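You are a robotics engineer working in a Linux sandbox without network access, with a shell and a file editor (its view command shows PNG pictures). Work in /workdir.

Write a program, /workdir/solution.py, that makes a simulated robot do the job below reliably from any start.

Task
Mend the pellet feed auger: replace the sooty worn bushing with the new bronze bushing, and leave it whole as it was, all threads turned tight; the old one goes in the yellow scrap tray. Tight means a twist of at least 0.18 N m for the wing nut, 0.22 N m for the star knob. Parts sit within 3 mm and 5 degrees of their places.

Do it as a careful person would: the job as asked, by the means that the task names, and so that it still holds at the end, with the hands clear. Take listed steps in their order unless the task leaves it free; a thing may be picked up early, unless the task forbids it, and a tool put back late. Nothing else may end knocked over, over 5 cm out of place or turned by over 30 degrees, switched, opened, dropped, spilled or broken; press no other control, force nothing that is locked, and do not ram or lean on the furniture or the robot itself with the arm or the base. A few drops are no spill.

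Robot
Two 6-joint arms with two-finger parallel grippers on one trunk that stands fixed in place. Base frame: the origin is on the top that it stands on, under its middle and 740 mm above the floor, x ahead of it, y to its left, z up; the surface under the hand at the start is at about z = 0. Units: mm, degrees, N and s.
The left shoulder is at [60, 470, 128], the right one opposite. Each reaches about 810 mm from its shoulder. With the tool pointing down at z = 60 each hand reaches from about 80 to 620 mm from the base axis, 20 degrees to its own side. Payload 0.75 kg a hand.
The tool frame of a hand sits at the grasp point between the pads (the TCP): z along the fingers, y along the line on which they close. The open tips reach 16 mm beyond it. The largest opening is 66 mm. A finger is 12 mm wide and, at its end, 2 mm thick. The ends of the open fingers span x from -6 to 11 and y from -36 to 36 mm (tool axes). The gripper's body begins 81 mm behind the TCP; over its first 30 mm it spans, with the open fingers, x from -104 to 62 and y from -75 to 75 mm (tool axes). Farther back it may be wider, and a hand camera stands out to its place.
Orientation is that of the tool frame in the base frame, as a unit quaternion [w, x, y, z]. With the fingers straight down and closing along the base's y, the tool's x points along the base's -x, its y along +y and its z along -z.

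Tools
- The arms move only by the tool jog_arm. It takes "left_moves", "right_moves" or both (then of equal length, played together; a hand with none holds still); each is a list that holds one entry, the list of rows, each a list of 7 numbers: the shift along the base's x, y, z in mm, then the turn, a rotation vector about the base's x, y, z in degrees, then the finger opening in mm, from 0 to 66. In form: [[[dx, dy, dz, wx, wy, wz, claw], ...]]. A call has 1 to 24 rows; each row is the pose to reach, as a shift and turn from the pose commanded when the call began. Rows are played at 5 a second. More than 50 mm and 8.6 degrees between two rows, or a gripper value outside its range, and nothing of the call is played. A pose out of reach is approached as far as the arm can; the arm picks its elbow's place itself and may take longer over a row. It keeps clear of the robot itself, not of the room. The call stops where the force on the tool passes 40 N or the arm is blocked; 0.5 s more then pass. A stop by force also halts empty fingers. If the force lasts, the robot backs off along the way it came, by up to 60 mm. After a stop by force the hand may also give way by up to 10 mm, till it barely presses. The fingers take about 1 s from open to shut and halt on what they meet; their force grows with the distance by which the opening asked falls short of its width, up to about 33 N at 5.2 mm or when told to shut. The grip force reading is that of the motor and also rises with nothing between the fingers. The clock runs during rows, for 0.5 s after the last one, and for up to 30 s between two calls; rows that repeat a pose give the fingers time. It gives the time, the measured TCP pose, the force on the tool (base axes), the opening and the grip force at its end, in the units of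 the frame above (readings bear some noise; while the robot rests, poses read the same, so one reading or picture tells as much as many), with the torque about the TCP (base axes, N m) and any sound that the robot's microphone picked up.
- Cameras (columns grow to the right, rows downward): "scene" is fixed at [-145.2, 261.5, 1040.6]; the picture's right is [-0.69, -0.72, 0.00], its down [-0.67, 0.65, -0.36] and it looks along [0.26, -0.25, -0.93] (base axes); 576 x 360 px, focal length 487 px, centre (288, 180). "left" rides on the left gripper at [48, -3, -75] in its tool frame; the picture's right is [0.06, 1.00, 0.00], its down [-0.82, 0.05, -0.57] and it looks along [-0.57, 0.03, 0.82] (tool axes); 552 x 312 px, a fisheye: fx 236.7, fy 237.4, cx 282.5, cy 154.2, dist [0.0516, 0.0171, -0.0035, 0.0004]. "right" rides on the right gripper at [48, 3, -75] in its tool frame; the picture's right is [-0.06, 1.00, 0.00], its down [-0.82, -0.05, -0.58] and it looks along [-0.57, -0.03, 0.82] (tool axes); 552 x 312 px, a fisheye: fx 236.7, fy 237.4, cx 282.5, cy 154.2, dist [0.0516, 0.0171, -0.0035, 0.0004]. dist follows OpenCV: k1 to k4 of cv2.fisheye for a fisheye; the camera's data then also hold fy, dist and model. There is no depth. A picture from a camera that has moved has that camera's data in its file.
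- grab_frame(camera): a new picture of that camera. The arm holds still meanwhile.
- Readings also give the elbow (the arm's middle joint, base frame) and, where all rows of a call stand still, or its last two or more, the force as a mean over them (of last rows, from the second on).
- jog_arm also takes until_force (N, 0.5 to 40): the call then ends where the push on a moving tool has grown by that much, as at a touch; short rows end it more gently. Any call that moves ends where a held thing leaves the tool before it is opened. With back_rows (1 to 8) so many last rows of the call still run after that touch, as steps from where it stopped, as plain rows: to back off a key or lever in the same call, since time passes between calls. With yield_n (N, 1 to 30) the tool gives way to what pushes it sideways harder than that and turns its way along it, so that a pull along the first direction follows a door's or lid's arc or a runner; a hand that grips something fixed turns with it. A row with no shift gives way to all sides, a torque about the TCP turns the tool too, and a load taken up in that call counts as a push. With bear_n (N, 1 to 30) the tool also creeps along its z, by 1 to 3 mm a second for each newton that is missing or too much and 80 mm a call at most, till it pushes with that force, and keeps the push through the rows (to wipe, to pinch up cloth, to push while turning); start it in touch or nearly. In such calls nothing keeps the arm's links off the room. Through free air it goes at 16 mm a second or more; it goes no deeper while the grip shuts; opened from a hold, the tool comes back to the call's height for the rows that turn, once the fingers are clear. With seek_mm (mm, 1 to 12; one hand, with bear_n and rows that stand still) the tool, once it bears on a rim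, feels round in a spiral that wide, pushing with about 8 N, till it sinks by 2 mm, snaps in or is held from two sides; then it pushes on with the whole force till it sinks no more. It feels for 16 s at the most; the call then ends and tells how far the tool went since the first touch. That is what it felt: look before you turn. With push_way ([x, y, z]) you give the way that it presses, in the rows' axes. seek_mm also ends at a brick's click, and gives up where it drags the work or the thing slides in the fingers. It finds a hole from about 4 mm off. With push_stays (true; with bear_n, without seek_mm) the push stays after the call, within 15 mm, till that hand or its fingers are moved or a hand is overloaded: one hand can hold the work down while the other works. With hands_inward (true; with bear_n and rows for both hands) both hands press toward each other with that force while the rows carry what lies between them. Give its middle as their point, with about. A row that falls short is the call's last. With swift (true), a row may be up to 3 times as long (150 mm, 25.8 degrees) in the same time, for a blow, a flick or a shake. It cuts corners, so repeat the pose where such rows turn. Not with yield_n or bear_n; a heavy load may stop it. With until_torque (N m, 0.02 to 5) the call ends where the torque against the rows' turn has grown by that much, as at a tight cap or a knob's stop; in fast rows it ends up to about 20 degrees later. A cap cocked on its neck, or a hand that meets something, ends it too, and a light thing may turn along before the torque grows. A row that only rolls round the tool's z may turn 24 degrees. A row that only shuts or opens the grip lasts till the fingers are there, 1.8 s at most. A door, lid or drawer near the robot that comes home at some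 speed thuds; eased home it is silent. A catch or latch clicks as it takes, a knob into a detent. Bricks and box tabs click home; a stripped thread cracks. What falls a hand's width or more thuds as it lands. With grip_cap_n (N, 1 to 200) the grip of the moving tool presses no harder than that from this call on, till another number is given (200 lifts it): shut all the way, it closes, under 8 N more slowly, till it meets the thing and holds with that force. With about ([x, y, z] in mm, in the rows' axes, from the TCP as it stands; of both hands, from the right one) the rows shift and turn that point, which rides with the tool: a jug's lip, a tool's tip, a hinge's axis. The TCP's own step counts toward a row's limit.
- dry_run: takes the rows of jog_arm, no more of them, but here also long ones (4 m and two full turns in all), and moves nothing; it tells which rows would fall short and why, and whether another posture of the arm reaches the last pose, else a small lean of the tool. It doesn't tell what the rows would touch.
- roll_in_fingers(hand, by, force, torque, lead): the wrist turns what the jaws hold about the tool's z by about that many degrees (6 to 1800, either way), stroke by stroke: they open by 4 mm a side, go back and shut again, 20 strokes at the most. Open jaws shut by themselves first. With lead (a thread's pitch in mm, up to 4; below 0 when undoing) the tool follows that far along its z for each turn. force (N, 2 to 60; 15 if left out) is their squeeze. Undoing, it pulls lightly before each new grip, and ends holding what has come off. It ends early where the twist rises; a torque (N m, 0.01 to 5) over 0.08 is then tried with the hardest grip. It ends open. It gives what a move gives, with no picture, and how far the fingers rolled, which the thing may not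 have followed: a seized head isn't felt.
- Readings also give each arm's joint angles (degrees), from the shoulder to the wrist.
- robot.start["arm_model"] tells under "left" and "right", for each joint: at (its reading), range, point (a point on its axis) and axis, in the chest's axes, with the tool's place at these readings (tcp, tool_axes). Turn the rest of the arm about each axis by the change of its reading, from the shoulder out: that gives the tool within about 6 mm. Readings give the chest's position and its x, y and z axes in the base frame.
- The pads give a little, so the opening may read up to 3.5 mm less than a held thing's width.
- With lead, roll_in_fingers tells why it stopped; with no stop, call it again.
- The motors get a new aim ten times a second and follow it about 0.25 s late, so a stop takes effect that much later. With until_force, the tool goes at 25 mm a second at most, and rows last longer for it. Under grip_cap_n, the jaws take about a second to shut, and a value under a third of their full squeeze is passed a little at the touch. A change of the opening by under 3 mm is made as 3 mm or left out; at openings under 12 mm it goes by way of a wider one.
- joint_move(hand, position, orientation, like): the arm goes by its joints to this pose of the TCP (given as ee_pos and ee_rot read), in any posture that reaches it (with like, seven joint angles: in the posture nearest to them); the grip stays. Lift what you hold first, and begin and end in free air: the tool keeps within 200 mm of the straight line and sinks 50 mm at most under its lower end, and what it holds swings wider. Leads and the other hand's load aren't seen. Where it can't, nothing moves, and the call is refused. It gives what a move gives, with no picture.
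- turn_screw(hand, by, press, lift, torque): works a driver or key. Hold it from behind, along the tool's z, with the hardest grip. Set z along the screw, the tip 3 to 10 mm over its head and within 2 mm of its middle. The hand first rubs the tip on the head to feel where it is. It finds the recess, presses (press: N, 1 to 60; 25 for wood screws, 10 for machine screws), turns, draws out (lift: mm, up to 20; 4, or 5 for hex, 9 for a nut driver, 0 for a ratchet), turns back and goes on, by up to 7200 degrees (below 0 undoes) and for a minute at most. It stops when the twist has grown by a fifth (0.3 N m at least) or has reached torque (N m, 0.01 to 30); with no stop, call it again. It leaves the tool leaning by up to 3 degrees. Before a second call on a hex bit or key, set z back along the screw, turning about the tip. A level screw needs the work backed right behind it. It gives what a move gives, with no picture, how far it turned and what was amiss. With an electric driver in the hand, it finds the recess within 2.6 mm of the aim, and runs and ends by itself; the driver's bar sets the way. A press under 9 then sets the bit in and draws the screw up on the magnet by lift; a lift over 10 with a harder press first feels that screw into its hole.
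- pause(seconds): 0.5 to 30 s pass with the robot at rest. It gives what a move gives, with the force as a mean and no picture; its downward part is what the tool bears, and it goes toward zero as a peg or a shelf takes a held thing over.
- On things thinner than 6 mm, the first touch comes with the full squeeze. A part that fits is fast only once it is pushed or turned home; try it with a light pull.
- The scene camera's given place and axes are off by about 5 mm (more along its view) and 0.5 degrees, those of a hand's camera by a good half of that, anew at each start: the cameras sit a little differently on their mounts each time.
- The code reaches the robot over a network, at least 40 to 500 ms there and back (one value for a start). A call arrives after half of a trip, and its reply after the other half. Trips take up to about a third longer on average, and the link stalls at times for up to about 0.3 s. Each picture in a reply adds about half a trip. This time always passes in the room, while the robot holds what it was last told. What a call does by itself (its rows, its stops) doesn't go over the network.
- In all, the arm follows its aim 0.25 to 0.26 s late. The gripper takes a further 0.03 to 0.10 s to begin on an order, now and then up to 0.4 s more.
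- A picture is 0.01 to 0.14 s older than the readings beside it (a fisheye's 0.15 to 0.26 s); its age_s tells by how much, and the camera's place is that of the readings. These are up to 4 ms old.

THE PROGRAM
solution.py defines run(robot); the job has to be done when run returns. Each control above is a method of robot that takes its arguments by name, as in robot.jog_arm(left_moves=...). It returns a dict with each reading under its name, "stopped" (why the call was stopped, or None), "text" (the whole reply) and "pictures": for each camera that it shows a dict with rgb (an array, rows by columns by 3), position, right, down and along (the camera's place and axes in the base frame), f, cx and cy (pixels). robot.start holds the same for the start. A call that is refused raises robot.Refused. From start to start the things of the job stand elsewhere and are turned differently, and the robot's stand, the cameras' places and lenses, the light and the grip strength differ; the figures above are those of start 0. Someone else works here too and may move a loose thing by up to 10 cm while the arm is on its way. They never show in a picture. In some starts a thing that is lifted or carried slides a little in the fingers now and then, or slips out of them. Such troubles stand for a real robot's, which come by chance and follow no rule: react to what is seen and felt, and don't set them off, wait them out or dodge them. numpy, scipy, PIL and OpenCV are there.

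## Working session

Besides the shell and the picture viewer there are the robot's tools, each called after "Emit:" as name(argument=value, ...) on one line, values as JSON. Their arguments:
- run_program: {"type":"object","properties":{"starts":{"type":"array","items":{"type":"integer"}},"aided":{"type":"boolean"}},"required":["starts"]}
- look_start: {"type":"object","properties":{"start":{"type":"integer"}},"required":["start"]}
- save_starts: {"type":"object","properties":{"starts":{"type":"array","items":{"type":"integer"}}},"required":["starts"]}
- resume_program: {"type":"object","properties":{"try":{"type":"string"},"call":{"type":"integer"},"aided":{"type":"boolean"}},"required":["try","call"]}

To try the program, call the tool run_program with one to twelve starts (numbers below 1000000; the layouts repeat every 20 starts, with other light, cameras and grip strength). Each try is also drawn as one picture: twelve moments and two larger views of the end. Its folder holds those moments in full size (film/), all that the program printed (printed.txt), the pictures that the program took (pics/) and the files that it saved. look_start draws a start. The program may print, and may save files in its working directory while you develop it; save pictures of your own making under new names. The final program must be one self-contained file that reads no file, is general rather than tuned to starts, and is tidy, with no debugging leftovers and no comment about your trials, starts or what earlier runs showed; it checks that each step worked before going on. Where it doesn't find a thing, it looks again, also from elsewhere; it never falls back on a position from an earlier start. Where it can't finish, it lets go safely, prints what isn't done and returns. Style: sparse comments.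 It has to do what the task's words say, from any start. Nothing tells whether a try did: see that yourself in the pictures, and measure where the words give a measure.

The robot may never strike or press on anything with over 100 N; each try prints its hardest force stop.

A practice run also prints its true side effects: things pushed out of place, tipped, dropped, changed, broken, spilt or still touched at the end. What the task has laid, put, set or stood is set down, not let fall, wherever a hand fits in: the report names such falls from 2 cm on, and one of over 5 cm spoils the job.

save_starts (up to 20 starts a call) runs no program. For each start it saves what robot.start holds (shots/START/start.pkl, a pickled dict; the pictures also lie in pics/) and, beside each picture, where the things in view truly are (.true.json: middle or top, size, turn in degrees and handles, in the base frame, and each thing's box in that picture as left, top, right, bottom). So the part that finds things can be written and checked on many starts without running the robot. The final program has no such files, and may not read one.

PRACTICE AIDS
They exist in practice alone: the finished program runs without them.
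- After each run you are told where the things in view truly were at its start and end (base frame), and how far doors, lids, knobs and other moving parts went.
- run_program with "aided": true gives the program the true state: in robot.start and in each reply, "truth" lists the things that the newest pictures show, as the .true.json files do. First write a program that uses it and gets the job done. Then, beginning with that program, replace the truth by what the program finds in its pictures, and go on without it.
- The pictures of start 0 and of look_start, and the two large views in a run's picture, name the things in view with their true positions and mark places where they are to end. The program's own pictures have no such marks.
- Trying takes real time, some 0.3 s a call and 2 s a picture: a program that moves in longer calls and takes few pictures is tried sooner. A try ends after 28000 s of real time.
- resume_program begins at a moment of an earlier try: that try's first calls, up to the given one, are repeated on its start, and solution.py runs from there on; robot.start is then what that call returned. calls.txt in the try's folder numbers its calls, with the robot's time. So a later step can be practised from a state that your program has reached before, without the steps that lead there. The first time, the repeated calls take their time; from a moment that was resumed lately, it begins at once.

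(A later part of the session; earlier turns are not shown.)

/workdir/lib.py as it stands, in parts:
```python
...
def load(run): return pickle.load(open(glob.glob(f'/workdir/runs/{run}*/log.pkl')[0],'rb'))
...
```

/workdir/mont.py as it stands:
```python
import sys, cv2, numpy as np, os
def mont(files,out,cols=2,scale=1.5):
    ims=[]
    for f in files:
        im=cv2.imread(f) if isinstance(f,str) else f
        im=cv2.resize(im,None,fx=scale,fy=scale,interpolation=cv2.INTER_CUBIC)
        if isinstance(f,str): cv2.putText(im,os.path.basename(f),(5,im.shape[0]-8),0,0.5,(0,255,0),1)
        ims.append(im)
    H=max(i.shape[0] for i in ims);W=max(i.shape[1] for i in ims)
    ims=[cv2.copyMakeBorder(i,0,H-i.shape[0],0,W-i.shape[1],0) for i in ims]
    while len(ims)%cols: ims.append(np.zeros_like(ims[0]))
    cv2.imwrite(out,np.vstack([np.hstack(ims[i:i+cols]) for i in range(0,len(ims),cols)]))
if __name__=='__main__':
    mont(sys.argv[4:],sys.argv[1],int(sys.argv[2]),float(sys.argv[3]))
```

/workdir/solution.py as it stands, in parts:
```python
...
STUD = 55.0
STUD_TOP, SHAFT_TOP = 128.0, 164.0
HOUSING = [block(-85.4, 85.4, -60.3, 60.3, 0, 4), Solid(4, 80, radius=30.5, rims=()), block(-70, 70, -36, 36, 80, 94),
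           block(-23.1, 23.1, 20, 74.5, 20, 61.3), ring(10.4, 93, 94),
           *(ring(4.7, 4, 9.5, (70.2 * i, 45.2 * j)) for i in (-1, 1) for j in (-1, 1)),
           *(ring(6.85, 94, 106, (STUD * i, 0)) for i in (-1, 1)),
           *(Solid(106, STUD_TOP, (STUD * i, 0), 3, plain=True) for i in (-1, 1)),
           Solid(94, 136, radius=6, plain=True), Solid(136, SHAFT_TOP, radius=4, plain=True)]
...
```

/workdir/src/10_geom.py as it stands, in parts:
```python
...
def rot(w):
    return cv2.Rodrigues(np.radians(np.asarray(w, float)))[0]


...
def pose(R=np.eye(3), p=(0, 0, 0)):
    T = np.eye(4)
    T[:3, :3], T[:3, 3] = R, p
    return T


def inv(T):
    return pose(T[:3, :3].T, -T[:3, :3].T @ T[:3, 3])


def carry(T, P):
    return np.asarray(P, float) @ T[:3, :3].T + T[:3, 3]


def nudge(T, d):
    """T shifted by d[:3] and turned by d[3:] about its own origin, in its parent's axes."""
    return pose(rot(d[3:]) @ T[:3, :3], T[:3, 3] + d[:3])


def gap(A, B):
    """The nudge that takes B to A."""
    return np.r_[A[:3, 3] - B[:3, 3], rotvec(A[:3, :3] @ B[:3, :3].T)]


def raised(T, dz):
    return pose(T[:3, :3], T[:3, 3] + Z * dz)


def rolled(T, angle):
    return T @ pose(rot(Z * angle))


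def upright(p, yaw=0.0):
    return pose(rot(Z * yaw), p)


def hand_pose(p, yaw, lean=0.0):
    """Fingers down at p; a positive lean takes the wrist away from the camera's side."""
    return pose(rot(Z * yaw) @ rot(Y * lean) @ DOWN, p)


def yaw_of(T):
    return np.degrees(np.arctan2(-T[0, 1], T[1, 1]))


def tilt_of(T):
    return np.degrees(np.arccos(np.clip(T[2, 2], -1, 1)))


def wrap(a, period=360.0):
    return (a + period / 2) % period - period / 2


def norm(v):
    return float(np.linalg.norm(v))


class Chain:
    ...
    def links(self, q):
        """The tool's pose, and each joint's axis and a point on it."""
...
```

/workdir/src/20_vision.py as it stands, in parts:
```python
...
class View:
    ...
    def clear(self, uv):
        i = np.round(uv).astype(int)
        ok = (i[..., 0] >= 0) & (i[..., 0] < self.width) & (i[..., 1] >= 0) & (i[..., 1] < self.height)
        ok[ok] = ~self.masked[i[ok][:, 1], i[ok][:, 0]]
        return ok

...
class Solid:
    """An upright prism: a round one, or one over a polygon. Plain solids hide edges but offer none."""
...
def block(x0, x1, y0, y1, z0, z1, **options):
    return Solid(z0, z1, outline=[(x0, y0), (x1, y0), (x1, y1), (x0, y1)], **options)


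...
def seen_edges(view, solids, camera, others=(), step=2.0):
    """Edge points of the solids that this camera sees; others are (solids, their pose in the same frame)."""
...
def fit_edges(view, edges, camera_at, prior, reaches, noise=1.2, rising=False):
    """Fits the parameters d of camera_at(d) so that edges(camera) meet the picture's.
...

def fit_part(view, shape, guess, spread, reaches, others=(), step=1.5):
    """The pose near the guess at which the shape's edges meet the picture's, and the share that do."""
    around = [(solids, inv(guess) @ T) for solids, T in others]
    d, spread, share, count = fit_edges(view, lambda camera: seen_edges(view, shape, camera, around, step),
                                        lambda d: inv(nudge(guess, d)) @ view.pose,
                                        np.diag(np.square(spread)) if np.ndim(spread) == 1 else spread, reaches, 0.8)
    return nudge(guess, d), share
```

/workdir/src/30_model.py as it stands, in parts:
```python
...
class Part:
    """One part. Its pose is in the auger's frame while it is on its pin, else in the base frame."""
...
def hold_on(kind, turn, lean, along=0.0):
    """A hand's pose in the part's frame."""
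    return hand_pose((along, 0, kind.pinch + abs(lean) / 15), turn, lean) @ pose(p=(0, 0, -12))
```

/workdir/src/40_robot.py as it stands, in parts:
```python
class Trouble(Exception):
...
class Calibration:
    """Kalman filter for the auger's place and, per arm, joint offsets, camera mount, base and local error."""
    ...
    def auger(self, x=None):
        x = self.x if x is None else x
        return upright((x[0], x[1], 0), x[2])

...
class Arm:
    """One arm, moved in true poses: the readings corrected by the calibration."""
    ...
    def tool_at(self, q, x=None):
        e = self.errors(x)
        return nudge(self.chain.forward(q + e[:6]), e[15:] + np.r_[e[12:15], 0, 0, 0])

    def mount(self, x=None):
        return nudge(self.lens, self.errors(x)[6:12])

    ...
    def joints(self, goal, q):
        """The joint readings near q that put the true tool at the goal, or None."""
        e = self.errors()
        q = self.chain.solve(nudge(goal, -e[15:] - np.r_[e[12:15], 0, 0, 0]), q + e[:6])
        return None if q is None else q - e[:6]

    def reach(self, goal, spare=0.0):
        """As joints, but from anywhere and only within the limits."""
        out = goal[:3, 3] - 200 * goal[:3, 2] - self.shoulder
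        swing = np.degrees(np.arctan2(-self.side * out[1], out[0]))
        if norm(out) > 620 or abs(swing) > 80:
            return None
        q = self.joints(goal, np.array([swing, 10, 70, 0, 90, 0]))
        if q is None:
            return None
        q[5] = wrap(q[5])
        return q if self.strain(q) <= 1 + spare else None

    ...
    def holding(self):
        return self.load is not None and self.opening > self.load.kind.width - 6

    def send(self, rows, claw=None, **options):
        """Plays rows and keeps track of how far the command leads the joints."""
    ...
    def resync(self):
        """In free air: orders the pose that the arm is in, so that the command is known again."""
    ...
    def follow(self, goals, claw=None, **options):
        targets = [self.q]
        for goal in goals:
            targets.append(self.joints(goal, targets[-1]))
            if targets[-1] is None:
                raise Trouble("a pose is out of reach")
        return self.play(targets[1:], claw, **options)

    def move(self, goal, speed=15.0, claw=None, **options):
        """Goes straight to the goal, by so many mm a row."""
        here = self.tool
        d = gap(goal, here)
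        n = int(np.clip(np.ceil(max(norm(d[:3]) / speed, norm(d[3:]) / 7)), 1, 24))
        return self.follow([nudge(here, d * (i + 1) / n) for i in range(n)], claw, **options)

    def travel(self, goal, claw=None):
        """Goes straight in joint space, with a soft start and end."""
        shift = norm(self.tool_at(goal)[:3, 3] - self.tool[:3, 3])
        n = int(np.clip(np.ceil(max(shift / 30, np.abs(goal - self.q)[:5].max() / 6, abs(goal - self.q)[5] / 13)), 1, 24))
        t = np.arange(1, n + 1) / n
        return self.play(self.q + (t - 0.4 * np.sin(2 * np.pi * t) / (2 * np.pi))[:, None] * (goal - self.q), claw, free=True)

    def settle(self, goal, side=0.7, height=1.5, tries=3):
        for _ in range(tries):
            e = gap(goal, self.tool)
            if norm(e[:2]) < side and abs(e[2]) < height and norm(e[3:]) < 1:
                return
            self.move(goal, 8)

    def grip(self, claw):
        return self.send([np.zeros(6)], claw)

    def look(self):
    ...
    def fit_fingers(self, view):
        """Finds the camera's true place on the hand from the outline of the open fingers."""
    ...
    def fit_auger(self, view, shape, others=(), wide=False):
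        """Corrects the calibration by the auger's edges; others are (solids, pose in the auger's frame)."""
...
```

```bash
cd /workdir && sed -i 's/np.array(\[swing, 10, 70, 0, 90, 0\])/np.array([swing, 10, 70, 0, 100, 0])/' src/40_robot.py && cat > src/50_plan.py <<'E'
LEANS = (0, 6, -6, 12, -12, 18, -18, 24, -24, 30, -30, 36, -36, 42, -42)
HAND_BOXES = [((-104, -75, -135), (62, 75, -81)), ((20, -25, -100), (66, 25, -62)), ((-55, -55, -245), (55, 55, -135))]
HAND_CORNERS = np.array([(x, y, high[2]) for low, high in HAND_BOXES for x in (low[0], high[0]) for y in (low[1], high[1])])
STROKE_OPEN = 45.0


def outside(P, low, high):
    return np.maximum(np.subtract(low, P), P - high).max(1)


def clearance(tool, opening, points, kind=None, grasp=None):
    """How far the hand, and what it holds, stays from the points and the hand's body from the table."""
    near = points[np.abs(points - tool[:3, 3] + 110 * tool[:3, 2]).max(1) < 200]
    room = carry(tool, HAND_CORNERS)[:, 2].min() - 8
    if len(near):
        P = carry(inv(tool), near)
        x, y, back = P[:, 0], np.abs(P[:, 1]) - opening / 2, 16 - P[:, 2]
        fingers = np.max([-2 - 0.365 * back - x, x - 7.7 - 0.2 * back, -y, y - 2.1 - 0.43 * back, -back, back - 97], 0)
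        room = min(room, fingers.min(), *(outside(P, *box).min() - 5 for box in HAND_BOXES))
        if kind is not None:
            room = min(room, outside(carry(inv(grasp), P), kind.low, kind.high).min())
    return room


def forearm_clearance(arm, q, points):
    tall = points[points[:, 2] > 110]
    elbow, wrist = arm.chain.links(q)[2][[2, 4]]
    t = np.clip((tall - wrist) @ (elbow - wrist) / norm(elbow - wrist) ** 2, 0, 1)
    return np.linalg.norm(tall - wrist - t[:, None] * (elbow - wrist), axis=1).min(initial=500) - 45


def hump(lean, share):
    """How far a leaning hand rises on its way back, so that the lower finger stays clear."""
    return 0.45 * abs(lean) * np.sin(np.pi * share)


def lean_of(tool):
    return 180 - tilt_of(tool)


class Planner:
    """Rates poses and ways of one arm among obstacle points."""

    def __init__(self, arm, points):
        self.arm, self.points, self.known = arm, points, {}

    def cost(self, tool, opening, rise, strokes=False):
        """What it costs to work at this pose and rise from it, or inf; strokes turn half a round from here."""
        key = (*np.round(tool[:3] * (100, 100, 100, 1)).ravel(), opening, rise, strokes)
        if key not in self.known:
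            self.known[key] = self.rate(tool, opening, rise, strokes)
        return self.known[key]

    def rate(self, tool, opening, rise, strokes):
        arm, strain, room = self.arm, 0.0, 12.0
        for dz in (rise, 0):
            q = arm.reach(raised(tool, dz))
            if q is None:
                return np.inf
            strain = max(strain, arm.strain(q))
        if strokes:
            far = arm.joints(rolled(tool, 90), q)
            if far is None or abs(2 * far[5] - q[5]) > arm.LIMITS[5, 1]:
                return np.inf
        poses = [(raised(tool, dz), opening) for dz in np.linspace(0, rise, 4)]
        if strokes:
            poses += [(raised(rolled(tool, 180 * t), hump(lean_of(tool), t)), STROKE_OPEN) for t in np.linspace(0, 1, 13)]
        for T, gape in poses:
            room = min(room, clearance(T, gape, self.points))
            if room < 0.5:
                return np.inf
        room = min(room, forearm_clearance(arm, q, self.points))
        return strain + 1.5 * (1 - room / 12) + abs(q[5]) / 600 if room > 0.5 else np.inf

    def placing(self, kind, grasp, places, bound=np.inf):
        """The cheapest of the places, (extra cost, pose, rise) in rising cost, for a part held so."""
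        best = bound, None
        for extra, place, rise in places:
            if extra >= best[0]:
                break
            cost = extra + self.cost(place @ inv(grasp), kind.open, rise, kind.pitch > 0 and place[2, 3] > 100)
            if cost < best[0]:
                best = cost, place
        return best

    def hold(self, kind, source, rise, places, strokes=False):
        """The cheapest hold on a part at source with which it also gets to one of the places, or None."""
        best = np.inf, None
        for lean in LEANS:
            for along in (0, 20, -20, 35, -35) if kind is PLATE else (0,):
                base = abs(lean) / 9 + 0.4 * (lean < 0) + abs(along) / 15
                if base >= best[0]:
                    continue
                holds = [hold_on(kind, turn, lean, along) for turn in range(0, 360, 15 if strokes else kind.period)]
                costs = [base + self.cost(source @ hold, kind.open, rise, strokes) for hold in holds]
                for i in np.argsort(costs)[:4]:
                    if costs[i] < best[0]:
                        cost, place = self.placing(kind, inv(holds[i]), places, best[0] - costs[i])
                        if place is not None:
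                            best = costs[i] + cost, holds[i]
        return best[1]

    def lifted(self, q, height):
        """The joints for the same pose at that height, or as near to it as the arm gets."""
        tool = self.arm.tool_at(q)
        if tool[2, 3] > height - 10:
            return q
        inward = (self.arm.shoulder - tool[:3, 3] + 200 * tool[:3, 2]) * (1, 1, 0)
        for step in (0, 20, 40, 70, 100, 140, -40, -80):
            T = raised(pose(tool[:3, :3], tool[:3, 3] + inward / norm(inward) * step), height - tool[2, 3])
            new = self.arm.reach(T, spare=max(0, self.arm.strain(q) - 1) + 0.2)
            if new is not None:
                new[5] = q[5] + wrap(new[5] - q[5])
                return new
        return q

    def room_at(self, q, opening):
        arm = self.arm
        tool, kind = arm.tool_at(q), arm.load and arm.load.kind
        lowest = carry(tool @ arm.grasp, kind.points)[:, 2].min() if kind else tool[2, 3] - 16
        return min(lowest, clearance(tool, opening, self.points, kind, arm.grasp), forearm_clearance(arm, q, self.points))

    def route(self, goal, opening):
        """Joint poses that lead to the goal over everything in between."""
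        start, best = self.arm.q, (-np.inf, None)
        wanted = min(20, self.room_at(start, opening) - 1, self.room_at(goal, opening) - 1)
        for height in (0, 130, 180, 230, 280, 330):
            stops = [start, self.lifted(start, height), self.lifted(goal, height), goal]
            legs = [(a, b) for a, b in zip(stops, stops[1:]) if a is not b]
            way = np.vstack([np.linspace(a, b, 2 + int((np.abs(b - a) * (1, 1, 1, 0.5, 0.5, 0.2)).max() / 1.2)) for a, b in legs])
            room = min(self.room_at(q, opening) for q in way)
            if room > best[0]:
                best = room, [b for _, b in legs]
            if room >= wanted:
                break
        if best[0] < min(wanted, 2):
            raise Trouble("no clear way for the arm")
        return best[1]


E
cat > src/70_job.py <<'E'
class Lost(Trouble):
    """A part is not where it should be."""


class Job:
    HOVER = 35.0
    TIGHT = 0.55

    def __init__(self, robot):
        self.robot, self.cal = robot, Calibration()
        self.arms = [Arm(robot, name, self.cal) for name in ("left", "right")]
        self.old = Part("worn bushing", BUSHING, (0, 0, 82), (SHAFT_TOP, SHOULDER, 94))
        self.new = Part("new bushing", BUSHING, (0, 0, 82), (SHAFT_TOP, SHOULDER, 94), pinned=False)
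        self.plate = Part("retainer plate", PLATE, (0, 0, 106), (SHAFT_TOP, SHOULDER, STUD_TOP))
        self.nuts = [Part(f"{which} wing nut", NUT, (STUD * i, 0, 116), (STUD_TOP,)) for which, i in (("first", 1), ("second", -1))]
        self.gear = Part("drive gear", GEAR, (0, 0, SHOULDER), (SHAFT_TOP,))
        self.knob = Part("star knob", KNOB, (0, 0, 150), (SHAFT_TOP,))
        self.parts = [self.old, self.new, self.plate, *self.nuts, self.gear, self.knob]
        self.table = Table()
        self.arm = self.tray = None

    def steps(self):
        stack = [self.plate, *self.nuts, self.gear, self.knob]
        return [("find the auger, the tray and the new bushing", self.survey, ()),
                *((f"take off the {part.name}", self.take_off, (part,)) for part in stack[::-1]),
                ("put the worn bushing in the tray", self.scrap, ()),
                *((f"fit the {part.name}", self.fit, (part,)) for part in (self.new, *stack)),
                ("clear the hands", self.withdraw, ())]

    def where(self, part):
        return self.cal.auger() @ part.pose if part.pinned else part.pose

    def lying(self, without=None):
        """The parts that are in no hand and whose place is known."""
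        return [p for p in self.parts if p is not without and p.pose is not None]

    def planner(self, arm, without=None):
        points = [carry(self.cal.auger(), HOUSING_POINTS), self.table.obstacles,
                  *(carry(self.where(p), p.kind.points) for p in self.lying(without))]
        if self.tray is not None:
            points.append(carry(self.tray, TRAY_POINTS))
        return Planner(arm, np.vstack(points))

    def hiders(self, arm=None, without=None):
        """What may hide edges, as (solids, pose)."""
        solids = [(p.kind.bulk, self.where(p)) for p in self.lying(without)]
        if arm and arm.load and arm.load is not without:
            solids.append((arm.load.kind.bulk, arm.tool @ arm.grasp))
        return solids

    def check_load(self, arm):
        if arm.load and not arm.holding():
            part, arm.load = arm.load, None
            part.last_seen = arm.tool @ arm.grasp
            raise Lost(f"the {part.name} slipped out of the fingers")

    def go(self, arm, goal, claw=None):
        """Takes the hand through free air to a true pose, or to joint angles."""
        for _ in range(2):
            q = goal if np.ndim(goal) == 1 else arm.reach(goal, spare=0.4)
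            if q is None:
                raise Trouble("a pose is out of reach")
            if arm.adrift:
                arm.resync()
            for stop in self.planner(arm).route(q, max(arm.opening, claw or 0)):
                reply = arm.travel(stop, claw)
                self.check_load(arm)
                if reply["stopped"]:
                    break
            if np.abs(arm.q - q).max() < 2.5:
                return
        raise Trouble("the arm is held up on its way")

    def home(self, arm):
        self.go(arm, np.array([0.0, -12, 80, 0, 112, 0]), None if arm.load else 66)

    def use(self, arm):
        """Clears the other arm away."""
        for other in self.arms:
            if other is not arm and abs(other.q[0]) > 5:
                self.home(other)

    def sight(self, arm, target, distance, yaws, floor):
        """A hand pose, no lower than floor, from which the camera looks down on the target; or None."""
        planner, best = self.planner(arm), (np.inf, None)
        for lean in (20, 5, 35, -10, -25, -40):
            for rank, yaw in enumerate(yaws):
                hand = hand_pose((0, 0, 0), yaw, lean)
                hand[:3, 3] = target - carry(hand, arm.lens[:3, 3] + rot(-Y * 18) @ Z * distance)
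                hand[2, 3] = max(hand[2, 3], floor)
                cost = abs(lean - 15) / 25 + rank / 4
                if cost < best[0]:
                    cost += planner.cost(hand, 66.0, 0)
                    best = min(best, (cost, hand), key=lambda option: option[0])
        return best[1]

    def see_auger(self, arm, wide=False, without=None):
        view = arm.look()
        to_auger = inv(self.cal.auger())
        plated = self.plate.pinned and self.plate.pose is not None
        others = [(solids, to_auger @ T) for solids, T in self.hiders(arm, without) if not (plated and solids is PLATE.bulk)]
        if not arm.load and arm.opening > 60 and wide:
            arm.fit_fingers(view)
        view.fits = arm.fit_auger(view, HOUSING + [SEATED_PLATE] * plated, others, wide)
        return view

    def calibrate(self, arm, count):
        """Looks at the auger from several sides; tells whether it is there."""
        middle = self.cal.auger()[:3, 3] + Z * 100
        out = middle - arm.shoulder
        bearing, good = np.degrees(np.arctan2(out[1], out[0])), 0
        for n, turn in enumerate((60, 0, -60, 120, 20, -100, 80)):
            yaws = bearing + arm.side * turn + np.array([0, 20, -20])
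            hand = self.sight(arm, middle, 250 if good == 0 else 215, yaws, 255 if good == 0 else 225)
            if hand is not None:
                self.go(arm, hand, 66)
                good += self.see_auger(arm, wide=True).fits
            if good >= count or (n >= 2 and good == 0):
                break
        arm.calibrated = good >= 2
        return arm.calibrated

    def spots(self, part, near=None):
        """Free places on the table, the nearest first."""
        taken = [(self.cal.auger(), HOUSING_POINTS), *((self.where(p), p.kind.points) for p in self.lying(part))]
        if self.tray is not None:
            taken.append((self.tray, TRAY_POINTS))
        room = self.table.room(np.vstack([carry(T, P) for T, P in taken]))
        near = self.cal.auger()[:3, 3] + (60, 200 * self.arm.side, 0) if near is None else near
        half = part.kind.high[1] if part.kind is PLATE else part.kind.high[0]
        places = []
        for p in self.table.cells(20):
            if room(p) > half + 25 and norm(p - near) < 450:
                for yaw in range(0, 360, 30):
                    T = upright(p, yaw)
                    free = min(map(room, carry(T, [(-50, 0, 0), (0, 0, 0), (50, 0, 0)]))) if part.kind is PLATE else room(p)
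                    if free > half + 25:
                        places.append((norm(p - near) / 120 + max(0, half + 50 - free) / 12, T, self.HOVER))
        return sorted(places, key=lambda place: place[0])

    def seats(self, part):
        seat, rise = self.cal.auger() @ part.seat, self.rise(part)
        if part.kind is PLATE:
            return [(0, seat, rise), (3, rolled(seat, 180), rise)]
        return [(3 * (part.kind is GEAR and turn > 0), rolled(seat, turn), rise) for turn in range(0, 360, 15)]

    def rise(self, part):
        """How far a seated part must rise to be clear of its pin."""
        return max(self.HOVER, part.gates[0] + 10 - part.seat[2, 3])

    def match(self, view, part, guess, spread, turns=(0,), camera=None, others=()):
        """Fits the part's edges from several turns of the guess; gives its pose and the share of edges met."""
        reaches = (12, 9, 7, 5, 4, 3, 2, 2) if np.max(np.diag(spread)[:3]) > 4 else (7, 5, 4, 3, 2, 2)
        fits = [fit_part(view, part.kind.edges, rolled(guess, turn), spread, reaches, others, camera) for turn in turns]
        return max(fits, key=lambda fit: fit[1])

    def see_part(self, arm, part, view=None):
        """Corrects the part's pose from a close look; tells whether it is there."""
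        kind = part.kind
        view = view or (self.see_auger(arm) if part.pinned else arm.look())
        others = [(HOUSING, self.cal.auger()), *self.hiders(arm, part)]
        spread = np.diag(np.square([0.7, 0.7, 2, 0.3, 0.3, 6] if part.pinned else [3, 3, 1.5, 0.3, 0.3, 6]))
        turns = {NUT: range(-75, 91, 15), KNOB: range(-24, 25, 12), GEAR: (-5, 0, 5)}.get(kind, (0,))
        T, share = self.match(view, part, self.where(part), spread, turns, others=others)
        if share < 0.55:
            return False
        if part.pinned:
            local = inv(self.cal.auger()) @ T
            part.pose = upright((*part.seat[:2, 3], local[2, 3]), yaw_of(local))
        else:
            part.pose = upright(T[:3, 3], yaw_of(T))
        return True

    def see_load(self, arm, view=None, turns=(0,)):
        """Finds how the part sits in the fingers."""
        view = view or arm.look()
        self.check_load(arm)
        spread = np.diag(np.square([1.5, 0.3, 1.5, 0.7, 2, 2 if arm.load.kind is not NUT else 5]))
        T, share = self.match(view, arm.load, arm.grasp, spread, turns, camera=arm.mount())
        if share > 0.5:
            arm.grasp = T
        return share > 0.5

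    def close_on(self, arm, part):
        """Shuts the fingers on the part; tells whether they have it."""
        arm.grip(0)
        return abs(arm.opening - part.kind.width) < 5

    def pick(self, arm, part, places):
        """Grips the part so that it can go to one of the places, and lifts it clear."""
        kind, rise = part.kind, self.rise(part) if part.pinned else self.HOVER
        for _ in range(3):
            source = self.where(part)
            hold = self.planner(arm, part).hold(kind, source, rise, places)
            if hold is None:
                raise Trouble(f"no way to grip the {part.name}")
            self.go(arm, raised(source @ hold, rise), kind.open)
            if rise > self.HOVER + 5:
                arm.move(raised(source @ hold, self.HOVER))
            if not self.see_part(arm, part) and not part.pinned:
                part.last_seen, part.pose = part.pose, None
                raise Lost(f"the {part.name} is not where it was")
            moved = gap(self.where(part), source)
            if kind is BUSHING or kind is GEAR:
                hold = rolled(np.eye(4), -moved[5]) @ hold
            elif abs(moved[5]) > 12:
                continue
            break
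        goal = self.where(part) @ hold
        if norm(moved[:2]) > 2.5:
            arm.move(raised(goal, self.HOVER - 8))
        arm.move(goal, 10)
        arm.settle(goal, 1.0)
        if not self.close_on(arm, part):
            arm.grip(kind.open)
            arm.move(raised(goal, rise))
            raise Lost(f"the fingers missed the {part.name}")
        self.lift(arm, part, rise)

    def lift(self, arm, part, rise):
        grasp = inv(arm.tool) @ self.where(part)
        grasp[1, 3] = -(grasp[:3, 2] * part.kind.pinch)[1]
        arm.load, arm.grasp = part, grasp
        goal = raised(arm.tool, rise)
        part.pose, part.pinned = None, False
        arm.move(goal, 8)
        self.check_load(arm)
        self.see_load(arm, turns=(-22, 0, 22) if part.kind is NUT else (0,))

    def set_down(self, arm, places):
        part = arm.load
        _, place = self.planner(arm).placing(part.kind, arm.grasp, places)
        if place is None:
            raise Trouble(f"no place for the {part.name}")
        self.go(arm, raised(place @ inv(arm.grasp), self.HOVER))
        self.see_load(arm)
        goal = place @ inv(arm.grasp)
        arm.move(raised(goal, 6), 10)
        for depth in (2, 4, 6):
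            arm.move(raised(goal, -depth), 3)
            self.check_load(arm)
            if arm.tool[2, 3] - goal[2, 3] + depth > 1.2:
                break
        self.release(arm, upright((*(arm.tool @ arm.grasp)[:2, 3], place[2, 3]), yaw_of(arm.tool @ arm.grasp)), self.HOVER)
        if not self.see_part(arm, part):
            part.last_seen, part.pose = part.pose, None

    def release(self, arm, at, rise):
        part, arm.load = arm.load, None
        part.pose = at
        arm.grip(min(66, arm.opening + 14))
        arm.move(raised(arm.tool, rise), 10)

    def regrip(self, arm, part, end, start, stop):
        """Opens, rolls from start to stop (degrees from the pose end) and shuts again."""
        n = max(1, int(np.ceil(abs(stop - start) / 23)))
        goals = [raised(rolled(end, start + (stop - start) * t), hump(lean_of(end), t)) for t in np.arange(n + 1) / n]
        arm.follow(goals + goals[-1:] * 2, [STROKE_OPEN] * (n + 2) + [0], eager=0)
        return abs(arm.opening - part.kind.width) < 5

    def stroke(self, arm, end, start, stop, rise, step, **options):
        """Rolls the shut hand from start to stop while it rises; gives how far it got."""
        n, before = max(1, int(np.ceil(abs(stop - start) / step))), arm.q[5]
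        goals = [raised(rolled(end, start + (stop - start) * t), rise * t) for t in np.arange(1, n + 1) / n]
        reply = arm.follow(goals, eager=0, **options)
        return abs(arm.q[5] - before), reply["stopped"]

    def unscrew(self, arm, part, places):
        """Undoes a nut or knob and lifts it off."""
        kind = part.kind
        seat = self.cal.auger() @ part.seat
        hold = self.planner(arm, part).hold(kind, seat, self.rise(part), places, strokes=True)
        if hold is None:
            raise Trouble(f"no way to turn the {part.name}")

        def end(height):
            return raised(self.cal.auger() @ part.seat @ hold, min(height, kind.travel))

        def first_roll():
            return 183 - (183 - yaw_of(hold) + yaw_of(part.pose)) % kind.period

        self.go(arm, raised(rolled(end(0), first_roll()), self.HOVER), kind.open)
        if not self.see_part(arm, part):
            raise Trouble(f"the {part.name} is not to be seen")
        start, height = first_roll(), part.pose[2, 3] - part.seat[2, 3]
        height *= height > 2
        goal = raised(rolled(end(height), start), lean_of(hold) / 10 * abs(np.sin(np.radians(start))))
        self.go(arm, raised(goal, self.HOVER - 5))
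        arm.move(goal, 10)
        arm.settle(goal, 1.0)
        held = self.close_on(arm, part)
        for _ in range(24):
            if not held:
                raise Trouble(f"the fingers lost the {part.name}")
            gain = kind.pitch * start / 360
            self.stroke(arm, end(height), start, 0, min(gain, max(0, kind.travel - height)), 20)
            height += gain
            if height >= kind.travel:
                before = arm.tool[2, 3]
                arm.move(raised(end(height), 7), 3)
                if arm.tool[2, 3] - before > 4:
                    part.pose = inv(self.cal.auger()) @ arm.tool @ inv(hold)
                    return self.lift(arm, part, self.rise(part) - kind.travel - 7)
                arm.move(end(height), 4)
            start = 180
            held = self.regrip(arm, part, end(height), 0, start)
        raise Trouble(f"the {part.name} does not come off")

    def insert(self, arm, part):
        """Lowers the held part onto its pin, trying again nearby where it catches; gives the hand's pose there."""
        kind = part.kind
        _, seat = self.planner(arm).placing(kind, arm.grasp, self.seats(part))
        if seat is None:
            raise Trouble(f"no way to bring the {part.name} to its seat")
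        yaw, bottom = yaw_of(inv(self.cal.auger()) @ seat), part.seat[2, 3] + kind.travel

        def hand(z, offset=(0, 0), twist=0.0):
            return self.cal.auger() @ upright((*(part.seat[:2, 3] + offset), z), yaw + twist) @ inv(arm.grasp)

        def foot():
            self.check_load(arm)
            return (inv(self.cal.auger()) @ arm.tool @ arm.grasp)[:3, 3] - (*part.seat[:2, 3], 0)

        self.go(arm, hand(part.gates[0] + 12))
        self.see_load(arm, self.see_auger(arm))
        offset = np.zeros(2)
        for gate in part.gates:
            misses = []
            for twist in (0, 1.2, -1.2, 2.4, -2.4) * 3:
                twist *= kind is PLATE and gate == STUD_TOP
                arm.move(hand(gate + 4, offset, twist), 5)
                arm.settle(hand(gate + 4, offset, twist), 0.5, 2.0, tries=1)
                arm.move(hand(gate - 5.5, offset, twist), 2.5)
                if foot()[2] < gate - 2.8:
                    offset = foot()[:2]
                    break
                misses.append(foot()[:2])
                arm.move(raised(arm.tool, 5), 5)
                offset = next_try(misses)
            else:
                raise Trouble(f"the {part.name} does not go on")
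        arm.move(hand(bottom - 2, offset, twist), 3)
        if foot()[2] > bottom + 2.5:
            raise Trouble(f"the {part.name} does not go down")
        part.pinned = True
        return hand(bottom, offset, twist), upright((*part.seat[:2, 3], bottom), yaw)

    def screw_on(self, arm, part, top):
        """Turns a nut or knob from the thread's start until it is tight."""
        kind, turned = part.kind, 0.0
        for _ in range(20):
            end = raised(top, -min(kind.travel, kind.pitch * turned / 360) - 0.5)
            if turned and not self.regrip(arm, part, end, start, 0):
                raise Trouble(f"the fingers lost the {part.name}")
            nearly = turned > (kind.travel / kind.pitch - 1.2) * 360
            start, stopped = self.stroke(arm, end, 0, 180, -kind.pitch / 2, 8 if nearly else 20, until_torque=0.15)
            while stopped and start < 178 and arm.twist < self.TIGHT:
                before = arm.q[5]
                arm.send([np.r_[0, 0, 0, arm.tool[:3, 2] * 6]])
                start += abs(arm.q[5] - before)
            turned += start
            if arm.twist >= self.TIGHT:
                return turned > (kind.travel / kind.pitch - 1.5) * 360
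        return False

    def take_off(self, part):
        arm, places = self.arm, self.spots(part)
        if part.kind.pitch:
            self.unscrew(arm, part, places)
        else:
            self.pick(arm, part, places)
        self.set_down(arm, places)

    def in_tray(self):
        places = [(norm((x, y)) / 60, self.tray @ upright((x, y, TRAY_FLOOR), yaw), self.HOVER + 10)
                  for x in (-30, -15, 0, 15, 30) for y in (-15, 0, 15) for yaw in range(0, 360, 15)]
        return sorted(places, key=lambda place: place[0])

    def scrap(self):
        arm = self.arm
        self.pick(arm, self.old, self.in_tray())
        self.set_down(arm, self.in_tray())

    def fit(self, part):
        arm = self.arm
        self.pick(arm, part, self.seats(part))
        top, at = self.insert(arm, part)
        if part.kind.pitch:
            if not self.screw_on(arm, part, top):
                raise Trouble(f"the {part.name} does not run down its thread")
            at = part.seat
        self.release(arm, at, self.HOVER)
        self.see_part(arm, part)
        arm.move(raised(arm.tool, self.rise(part) - self.HOVER))

    def withdraw(self):
        for arm in self.arms:
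            self.home(arm)


def next_try(misses):
    """The likeliest offset of the pin, given the offsets at which the part caught on it."""
    grid = np.mgrid[-6:6.1:0.4, -6:6.1:0.4].reshape(2, -1).T
    chance = (1 + (grid ** 2).sum(1) / 6) ** -2.5
    for miss in misses:
        chance *= 1 - 0.9 / (1 + (np.linalg.norm(grid - miss, axis=1) / 1.1) ** 6)
    return grid[cv2.GaussianBlur(chance.reshape(31, 31), (0, 0), 1.5).argmax()]


E
cat > src/60_find.py <<'E'
class Table:
    """A map of the table: where it is bare, and what stands on it besides the job's things."""

    CELL, LOW, HIGH = 4.0, np.array([-40.0, -600.0]), np.array([640.0, 600.0])

    def __init__(self):
        self.grid = np.stack(np.meshgrid(*(np.arange(a, b, self.CELL) for a, b in zip(self.LOW, self.HIGH)), [0.0], indexing="ij"), -1)[:, :, 0]
        self.bare = np.zeros(self.grid.shape[:2], bool)
        self.obstacles = np.zeros((0, 3))

    def index(self, P):
        i = np.clip(np.round((np.asarray(P)[..., :2] - self.LOW) / self.CELL).astype(int), 0, np.subtract(self.bare.shape, 1))
        return i[..., 0], i[..., 1]

    def cells(self, step):
        return self.grid[::int(step / self.CELL), ::int(step / self.CELL)].reshape(-1, 3)

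    def room(self, taken):
        """A function that gives how far a place is from all that is not bare table."""
        used = np.zeros(self.bare.shape, np.uint8)
        used[self.index(taken)] = 1
        free = self.bare & (cv2.morphologyEx(used, cv2.MORPH_CLOSE, np.ones((5, 5), np.uint8)) == 0)
        distance = cv2.distanceTransform(np.pad(free, 1).astype(np.uint8), cv2.DIST_L2, 5)[1:-1, 1:-1] * self.CELL
        return lambda p: distance[self.index(p)]


E
python3 - <<'E'
p='/workdir/src/20_vision.py'; s=open(p).read()
a=s.index('def fit_part')
s=s[:a]+'''def fit_part(view, shape, guess, spread, reaches, others=(), camera=None, step=1.5):
    """The pose near the guess at which the shape's edges meet the picture's, and the share that do."""
    camera = view.pose if camera is None else camera
    around = [(solids, inv(guess) @ T) for solids, T in others]
    d, _, share, _ = fit_edges(view, lambda eye: seen_edges(view, shape, eye, around, step),
                               lambda d: inv(nudge(guess, d)) @ camera, spread, reaches, 0.8)
    return nudge(guess, d), share


'''
open(p,'w').write(s)
E
cat > plansim.py <<'E'
# offline check of the planner on all layouts, using the true places
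from lib import *
import time
def things(n):
    th=json.load(open(f'/workdir/shots/{n}/pics/000_scene.true.json'))['things']
    for c in ('left','right'):
        for t in json.load(open(f'/workdir/shots/{n}/pics/000_{c}.true.json'))['things']:
            if t['name'] not in [u['name'] for u in th]: th.append(t)
    return {t['name']:t for t in th}
exec(open('/workdir/stub.py').read())
class R:
    Refused=Exception
def desc(h,T):
    W=T@h; return 'yaw %4.0f lean %3.0f al %3.0f'%(yaw_of(W),np.degrees(np.arcsin(-h[:3,0][2]))*-1,(h@pose(p=(0,0,12)))[0,3])
if __name__=='__main__':
  for n in map(int,sys.argv[1:]):
    r=R();r.start=pickle.load(open(f'shots/{n}/start.pkl','rb'));J=Job(r);th=things(n)
    if n==1: th['yellow scrap tray']=dict(centre=[120,180,0],yaw=90)
    set_truth(J,th);A=J.arm;t0=time.time();print('== layout',n,A.name)
    for part in [J.knob,J.gear,*J.nuts[::-1],J.plate,J.old]:
        places=J.in_tray() if part is J.old else J.spots(part);P=J.planner(A,part);src=J.where(part)
        h=P.hold(part.kind,src,J.rise(part),places,part.kind.pitch>0)
        if h is None: print('  off',part.name,'NONE');part.pose=None;part.pinned=False;continue
        c,pl=P.placing(part.kind,inv(h),places);print('  off',part.name.ljust(16),desc(h,src),'->',pl[:2,3],round(yaw_of(pl@h)),round(c,1),'%.1fs'%(time.time()-t0))
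        part.pose=pl;part.pinned=False
    for part in [J.new,J.plate,*J.nuts,J.gear,J.knob]:
        if part.pose is None: continue
        places=J.seats(part);P=J.planner(A,part);src=J.where(part);h=P.hold(part.kind,src,35,places)
        if h is None: print('  on ',part.name,'NONE');continue
        c,pl=P.placing(part.kind,inv(h),places);print('  on ',part.name.ljust(16),desc(h,src),'->',round(yaw_of(pl@h)),round(c,1),'%.1fs'%(time.time()-t0))
        part.pose=inv(J.cal.auger())@pl;part.pinned=True
E
cat > stub.py <<'E'
def set_truth(J,th):
    t=th['retainer plate'];J.cal.x[:3]=*t['centre'][:2],t['yaw']
    J.arm=J.arms[int(t['centre'][1]<-20)]
    if 'new bronze bushing' in th: J.new.pose=upright((*th['new bronze bushing']['centre'][:2],0))
    if 'yellow scrap tray' in th: t=th['yellow scrap tray'];J.tray=upright((*t['centre'][:2],0),t['yaw'])
    g=J.table.grid;b=(np.abs(g[...,1])<540)&(g[...,0]<500)&(np.linalg.norm(g,axis=2)>50)
    pts=[Solid(0,150,radius=25).points(),Solid(0,30,radius=45).points()]
    for s in (1,-1): b&=np.linalg.norm(g-(60,470*s,0),axis=2)>105;pts+=[Solid(0,30,(60,470*s),100).points(10),Solid(0,170,(60,470*s),50).points(10)]
    if 'leaflet' in th:
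        t=th['leaflet'];T=upright((*t['centre'][:2],0),t['yaw']);L=carry(inv(T),g);b&=~((np.abs(L[...,0])<215)&(np.abs(L[...,1])<100))
        pts.append(carry(T,block(-210,210,-96,96,0,265).points(10)))
    J.table.bare=b;J.table.obstacles=np.vstack(pts)
E
time python3 plansim.py 3 0 1 10 14 16
```

```text
== layout 3 left
  off star knob        yaw  -30 lean   0 al   0 -> [340. 320.] 30 0.2 1.1s
  off drive gear       yaw  -60 lean   0 al   0 -> [420. 380.] 0 0.9 1.8s
  off second wing nut  yaw  -30 lean   0 al   0 -> [260. 340.] -30 0.8 3.5s
  off first wing nut   yaw  -45 lean   0 al   0 -> [320. 400.] -15 0.8 5.1s
  off retainer plate   yaw  -90 lean   0 al   0 -> [160. 280.] -120 1.7 5.6s
  off worn bushing     yaw -120 lean  24 al   0 -> [ 280. -150.] 90 1.2 9.2s
  on  new bushing      yaw  165 lean   0 al   0 -> -60 1.1 10.2s
  on  retainer plate   yaw -120 lean   0 al   0 -> -90 0.1 10.3s
  on  first wing nut   yaw  -60 lean   0 al   0 -> -45 1.1 10.9s
  on  second wing nut  yaw  -90 lean   0 al   0 -> -30 1.1 11.6s
  on  drive gear       yaw   -0 lean   0 al   0 -> -60 0.0 11.7s
  on  star knob        yaw   30 lean   0 al   0 -> -45 0.0 11.9s
== layout 0 left
  off star knob        yaw   90 lean  42 al   0 -> [200. 360.] 60 0.9 1.6s
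  off drive gear       yaw -120 lean -18 al   0 -> [120. 280.] -150 0.9 2.1s
  off second wing nut  yaw   90 lean  24 al   0 -> [220. 280.] 180 0.5 3.1s
  off first wing nut NONE
  off retainer plate   yaw   90 lean  30 al -20 -> [260. 460.] 30 2.9 4.3s
  off worn bushing NONE
  on  new bushing      yaw   75 lean  18 al   0 -> 60 1.5 6.7s
  on  retainer plate   yaw   30 lean  30 al -20 -> 90 1.2 7.4s
  on  second wing nut  yaw  180 lean  24 al   0 -> 90 2.0 7.9s
  on  drive gear       yaw -150 lean -18 al   0 -> -120 0.2 8.8s
  on  star knob        yaw   60 lean  42 al   0 -> 90 2.2 9.7s
== layout 1 right
  off star knob        yaw  165 lean -12 al   0 -> [ 180. -300.] 45 0.1 0.5s
  off drive gear       yaw  -45 lean  18 al   0 -> [ 240. -380.] 15 0.8 0.9s
  off second wing nut  yaw  135 lean -12 al   0 -> [ 260. -280.] 45 0.8 2.2s
  off first wing nut   yaw  165 lean -18 al   0 -> [ 100. -280.] 165 0.9 3.0s
  off retainer plate   yaw  -90 lean  36 al -35 -> [ 300. -200.] 0 1.4 4.5s
  off worn bushing     yaw   -0 lean  42 al   0 -> [120. 180.] -45 0.8 6.5s
  on  new bushing      yaw   60 lean  12 al   0 -> -15 1.7 7.7s
  on  retainer plate   yaw   -0 lean  36 al -35 -> -90 0.9 8.5s
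  on  first wing nut   yaw   90 lean -18 al   0 -> 165 1.5 8.6s
  on  second wing nut  yaw   -0 lean -12 al   0 -> 135 1.3 9.1s
  on  drive gear       yaw   15 lean  18 al   0 -> -45 0.2 9.9s
  on  star knob        yaw   30 lean -12 al   0 -> 165 0.7 10.3s
== layout 10 left
  off star knob        yaw  -45 lean   0 al   0 -> [360. 220.] -45 0.2 0.4s
  off drive gear       yaw  -60 lean   0 al   0 -> [280. 280.] -30 0.8 0.9s
  off second wing nut  yaw  -15 lean  -6 al   0 -> [420. 160.] 15 0.9 2.6s
  off first wing nut   yaw   90 lean   6 al   0 -> [420. 280.] -30 0.9 3.7s
  off retainer plate   yaw  -90 lean   0 al   0 -> [180. 220.] -60 1.4 4.0s
  off worn bushing     yaw   -0 lean -24 al   0 -> [ 158.96 -150.95] -131 1.3 6.9s
  on  new bushing      yaw  -15 lean   0 al   0 -> -60 1.1 8.0s
  on  retainer plate   yaw  -60 lean   0 al   0 -> -90 0.0 8.0s
  on  first wing nut   yaw  -30 lean   6 al   0 -> 90 2.2 9.1s
  on  second wing nut  yaw  120 lean  12 al   0 -> 90 1.6 10.9s
  on  drive gear       yaw  -30 lean   0 al   0 -> -60 0.0 11.1s
  on  star knob        yaw  -30 lean   0 al   0 -> -45 0.4 11.4s
== layout 14 left
  off star knob        yaw  -30 lean -12 al   0 -> [280. 260.] -30 0.2 1.4s
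  off drive gear       yaw -105 lean   0 al   0 -> [300. 360.] -15 0.9 1.9s
  off second wing nut  yaw  -30 lean -12 al   0 -> [200. 280.] -60 0.8 3.5s
  off first wing nut NONE
  off retainer plate   yaw   90 lean   0 al   0 -> [400. 380.] 120 1.6 4.9sTraceback (most recent call last):
  File "/workdir/plansim.py", line 21, in <module>
    places=J.in_tray() if part is J.old else J.spots(part);P=J.planner(A,part);src=J.where(part)
           ~~~~~~~~~^^
  File "<string>", line 1218, in in_tray
ValueError: matmul: Input operand 0 does not have enough dimensions (has 0, gufunc core with signature (n?,k),(k,m?)->(n?,m?) requires 1)

real	0m49.051s
user	0m48.955s
sys	0m0.136s
```

```bash
cd /workdir && python3 - <<'E'
s=open('stub.py').read()
s=s.replace("        pts.append(carry(T,block(-210,210,-96,96,0,265).points(10)))","""        P=carry(T,block(-210,210,-96,96,0,265).points(10));d=np.linalg.norm(P[:,:2]-J.cal.x[:2],axis=1);P[:,2]*=np.clip(1.5*(d-d.min())+20,0,270)/265;pts.append(P)""")
open('stub.py','w').write(s)
s=open('plansim.py').read()
s=s.replace("    set_truth(J,th)","    if n==14: th['yellow scrap tray']=dict(centre=[166,-105,0],yaw=0)\n    set_truth(J,th)")
open('plansim.py','w').write(s)
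E
(python3 plansim.py 0 12 14 16 5 6 7 > /tmp/p1.txt 2>&1 &  python3 plansim.py 8 9 11 17 15 2 4 13 > /tmp/p2.txt 2>&1; wait); cat /tmp/p1.txt /tmp/p2.txt | grep -v "lean   0.*0\.[0-9] \|lean   0.* 1\.[0-9] "
```

```text
== layout 0 left
  off star knob        yaw   15 lean  12 al   0 -> [200. 300.] -105 0.4 1.1s
  off drive gear       yaw   45 lean  12 al   0 -> [100. 280.] -15 0.9 1.8s
  off second wing nut  yaw   15 lean   6 al   0 -> [220. 380.] -105 1.2 3.9s
  off first wing nut   yaw   15 lean  18 al   0 -> [240. 460.] 45 1.8 5.1s
  off retainer plate   yaw   90 lean  30 al -20 -> [360. 480.] 0 3.1 5.9s
  off worn bushing     yaw  -15 lean  42 al   0 -> [ 145. -215.] 60 2.6 7.6s
  on  new bushing      yaw   75 lean  12 al   0 -> 15 1.3 9.4s
  on  retainer plate   yaw   -0 lean  30 al -20 -> 90 1.2 10.2s
  on  first wing nut   yaw  120 lean  18 al   0 -> 15 1.3 10.6s
  on  second wing nut NONE
  on  drive gear       yaw  -30 lean  12 al   0 -> 30 0.4 11.3s
  on  star knob        yaw -150 lean  12 al   0 -> 15 0.3 11.8s
== layout 12 left
  off star knob        yaw   -0 lean  12 al   0 -> [200. 260.] 180 0.2 0.9s
  off drive gear       yaw   45 lean  12 al   0 -> [100. 280.] -15 0.9 1.6s
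  off second wing nut  yaw   15 lean   6 al   0 -> [180. 340.] -105 0.8 2.7s
  off first wing nut   yaw   15 lean  18 al   0 -> [240. 460.] 105 1.8 3.8s
  off retainer plate   yaw   90 lean  36 al   0 -> [380. 480.] 0 3.2 4.1s
  off worn bushing     yaw   75 lean  42 al   0 -> [ 145. -215.] 60 2.5 5.3s
  on  new bushing      yaw   90 lean  12 al   0 -> 15 1.3 6.4s
  on  retainer plate   yaw   -0 lean  36 al   0 -> 90 1.2 7.2s
  on  first wing nut NONE
  on  second wing nut NONE
  on  drive gear       yaw  -30 lean  12 al   0 -> 30 0.4 8.0s
  on  star knob        yaw  150 lean  24 al   0 -> -30 0.1 8.8s
== layout 14 left
  off worn bushing     yaw  -45 lean -12 al   0 -> [ 181. -105.] -120 2.3 14.6s
  on  new bushing NONE
  on  first wing nut   yaw   60 lean  12 al   0 -> -15 1.1 16.2s
  on  second wing nut  yaw  -30 lean  -6 al   0 -> -45 1.2 17.1s
== layout 16 left
  off retainer plate   yaw  -90 lean   0 al   0 -> [120. 260.] -30 2.4 10.5s
  off worn bushing     yaw -120 lean  24 al   0 -> [ 280. -150.] 90 1.2 14.5s
  on  new bushing      yaw  -15 lean  30 al   0 -> -120 1.0 15.7s
== layout 5 left
  on  new bushing      yaw -165 lean -12 al   0 -> -45 1.1 11.5s
  on  first wing nut   yaw   -0 lean -24 al   0 -> 0 1.2 11.9s
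== layout 6 left
  off worn bushing     yaw -120 lean  24 al   0 -> [ 280. -150.] 90 1.2 13.2s
  on  new bushing      yaw -165 lean  -6 al   0 -> -45 1.1 14.3s
  on  first wing nut   yaw  150 lean   6 al   0 -> -30 1.1 15.4s
== layout 7 left
  off worn bushing     yaw  -60 lean  12 al   0 -> [174. -91.] 12 0.6 12.0s
  on  new bushing      yaw -165 lean  12 al   0 -> -60 0.9 13.4s
== layout 8 left
  off retainer plate   yaw  -90 lean   0 al   0 -> [320. 440.] 120 2.8 7.9s
  off worn bushing     yaw  -60 lean  24 al   0 -> [ 180. -150.] 60 1.5 11.0s
  on  first wing nut   yaw  150 lean   6 al   0 -> -60 1.1 12.0s
  on  second wing nut NONE
== layout 9 left
  off worn bushing     yaw  -60 lean  24 al   0 -> [ 180. -150.] 60 1.5 6.1s
  on  new bushing      yaw   90 lean  18 al   0 -> -60 0.9 6.9s
== layout 11 left
  off first wing nut   yaw  -60 lean   0 al   0 -> [180. 360.] -30 2.0 5.2s
  off retainer plate   yaw  -90 lean   0 al   0 -> [280. -60.] -30 4.1 6.8s
  off worn bushing     yaw  -60 lean  24 al   0 -> [ 180. -150.] 60 1.5 9.8s
  on  new bushing      yaw  -15 lean  18 al   0 -> -60 0.9 10.7s
  on  second wing nut  yaw  -60 lean  -6 al   0 -> -45 1.2 11.8s
== layout 17 left
  off retainer plate   yaw  -90 lean   0 al   0 -> [420. 440.] 90 3.5 4.8s
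  off worn bushing     yaw  -60 lean  24 al   0 -> [ 180. -150.] 60 1.8 7.5s
  on  new bushing      yaw -165 lean  24 al   0 -> -60 0.9 8.5s
  on  second wing nut  yaw  -60 lean  -6 al   0 -> -45 1.2 9.7s
== layout 15 left
  off worn bushing     yaw  -60 lean  24 al   0 -> [ 180. -150.] 60 1.5 8.5s
  on  first wing nut   yaw  150 lean   6 al   0 -> -60 1.1 10.2s
== layout 2 left
  off worn bushing     yaw -120 lean  24 al   0 -> [ 280. -150.] 90 1.2 9.3s
  on  new bushing      yaw  -15 lean   6 al   0 -> -60 1.0 10.2s
== layout 4 left
  off first wing nut   yaw  -45 lean   0 al   0 -> [180. 360.] -45 2.4 9.4s
  off retainer plate   yaw  -90 lean   0 al   0 -> [260. -60.] 0 4.4 11.0s
  off worn bushing     yaw -120 lean  24 al   0 -> [ 280. -150.] 90 1.2 15.0s
== layout 13 left
  off worn bushing     yaw -120 lean  24 al   0 -> [ 280. -150.] 90 1.2 9.3s
```

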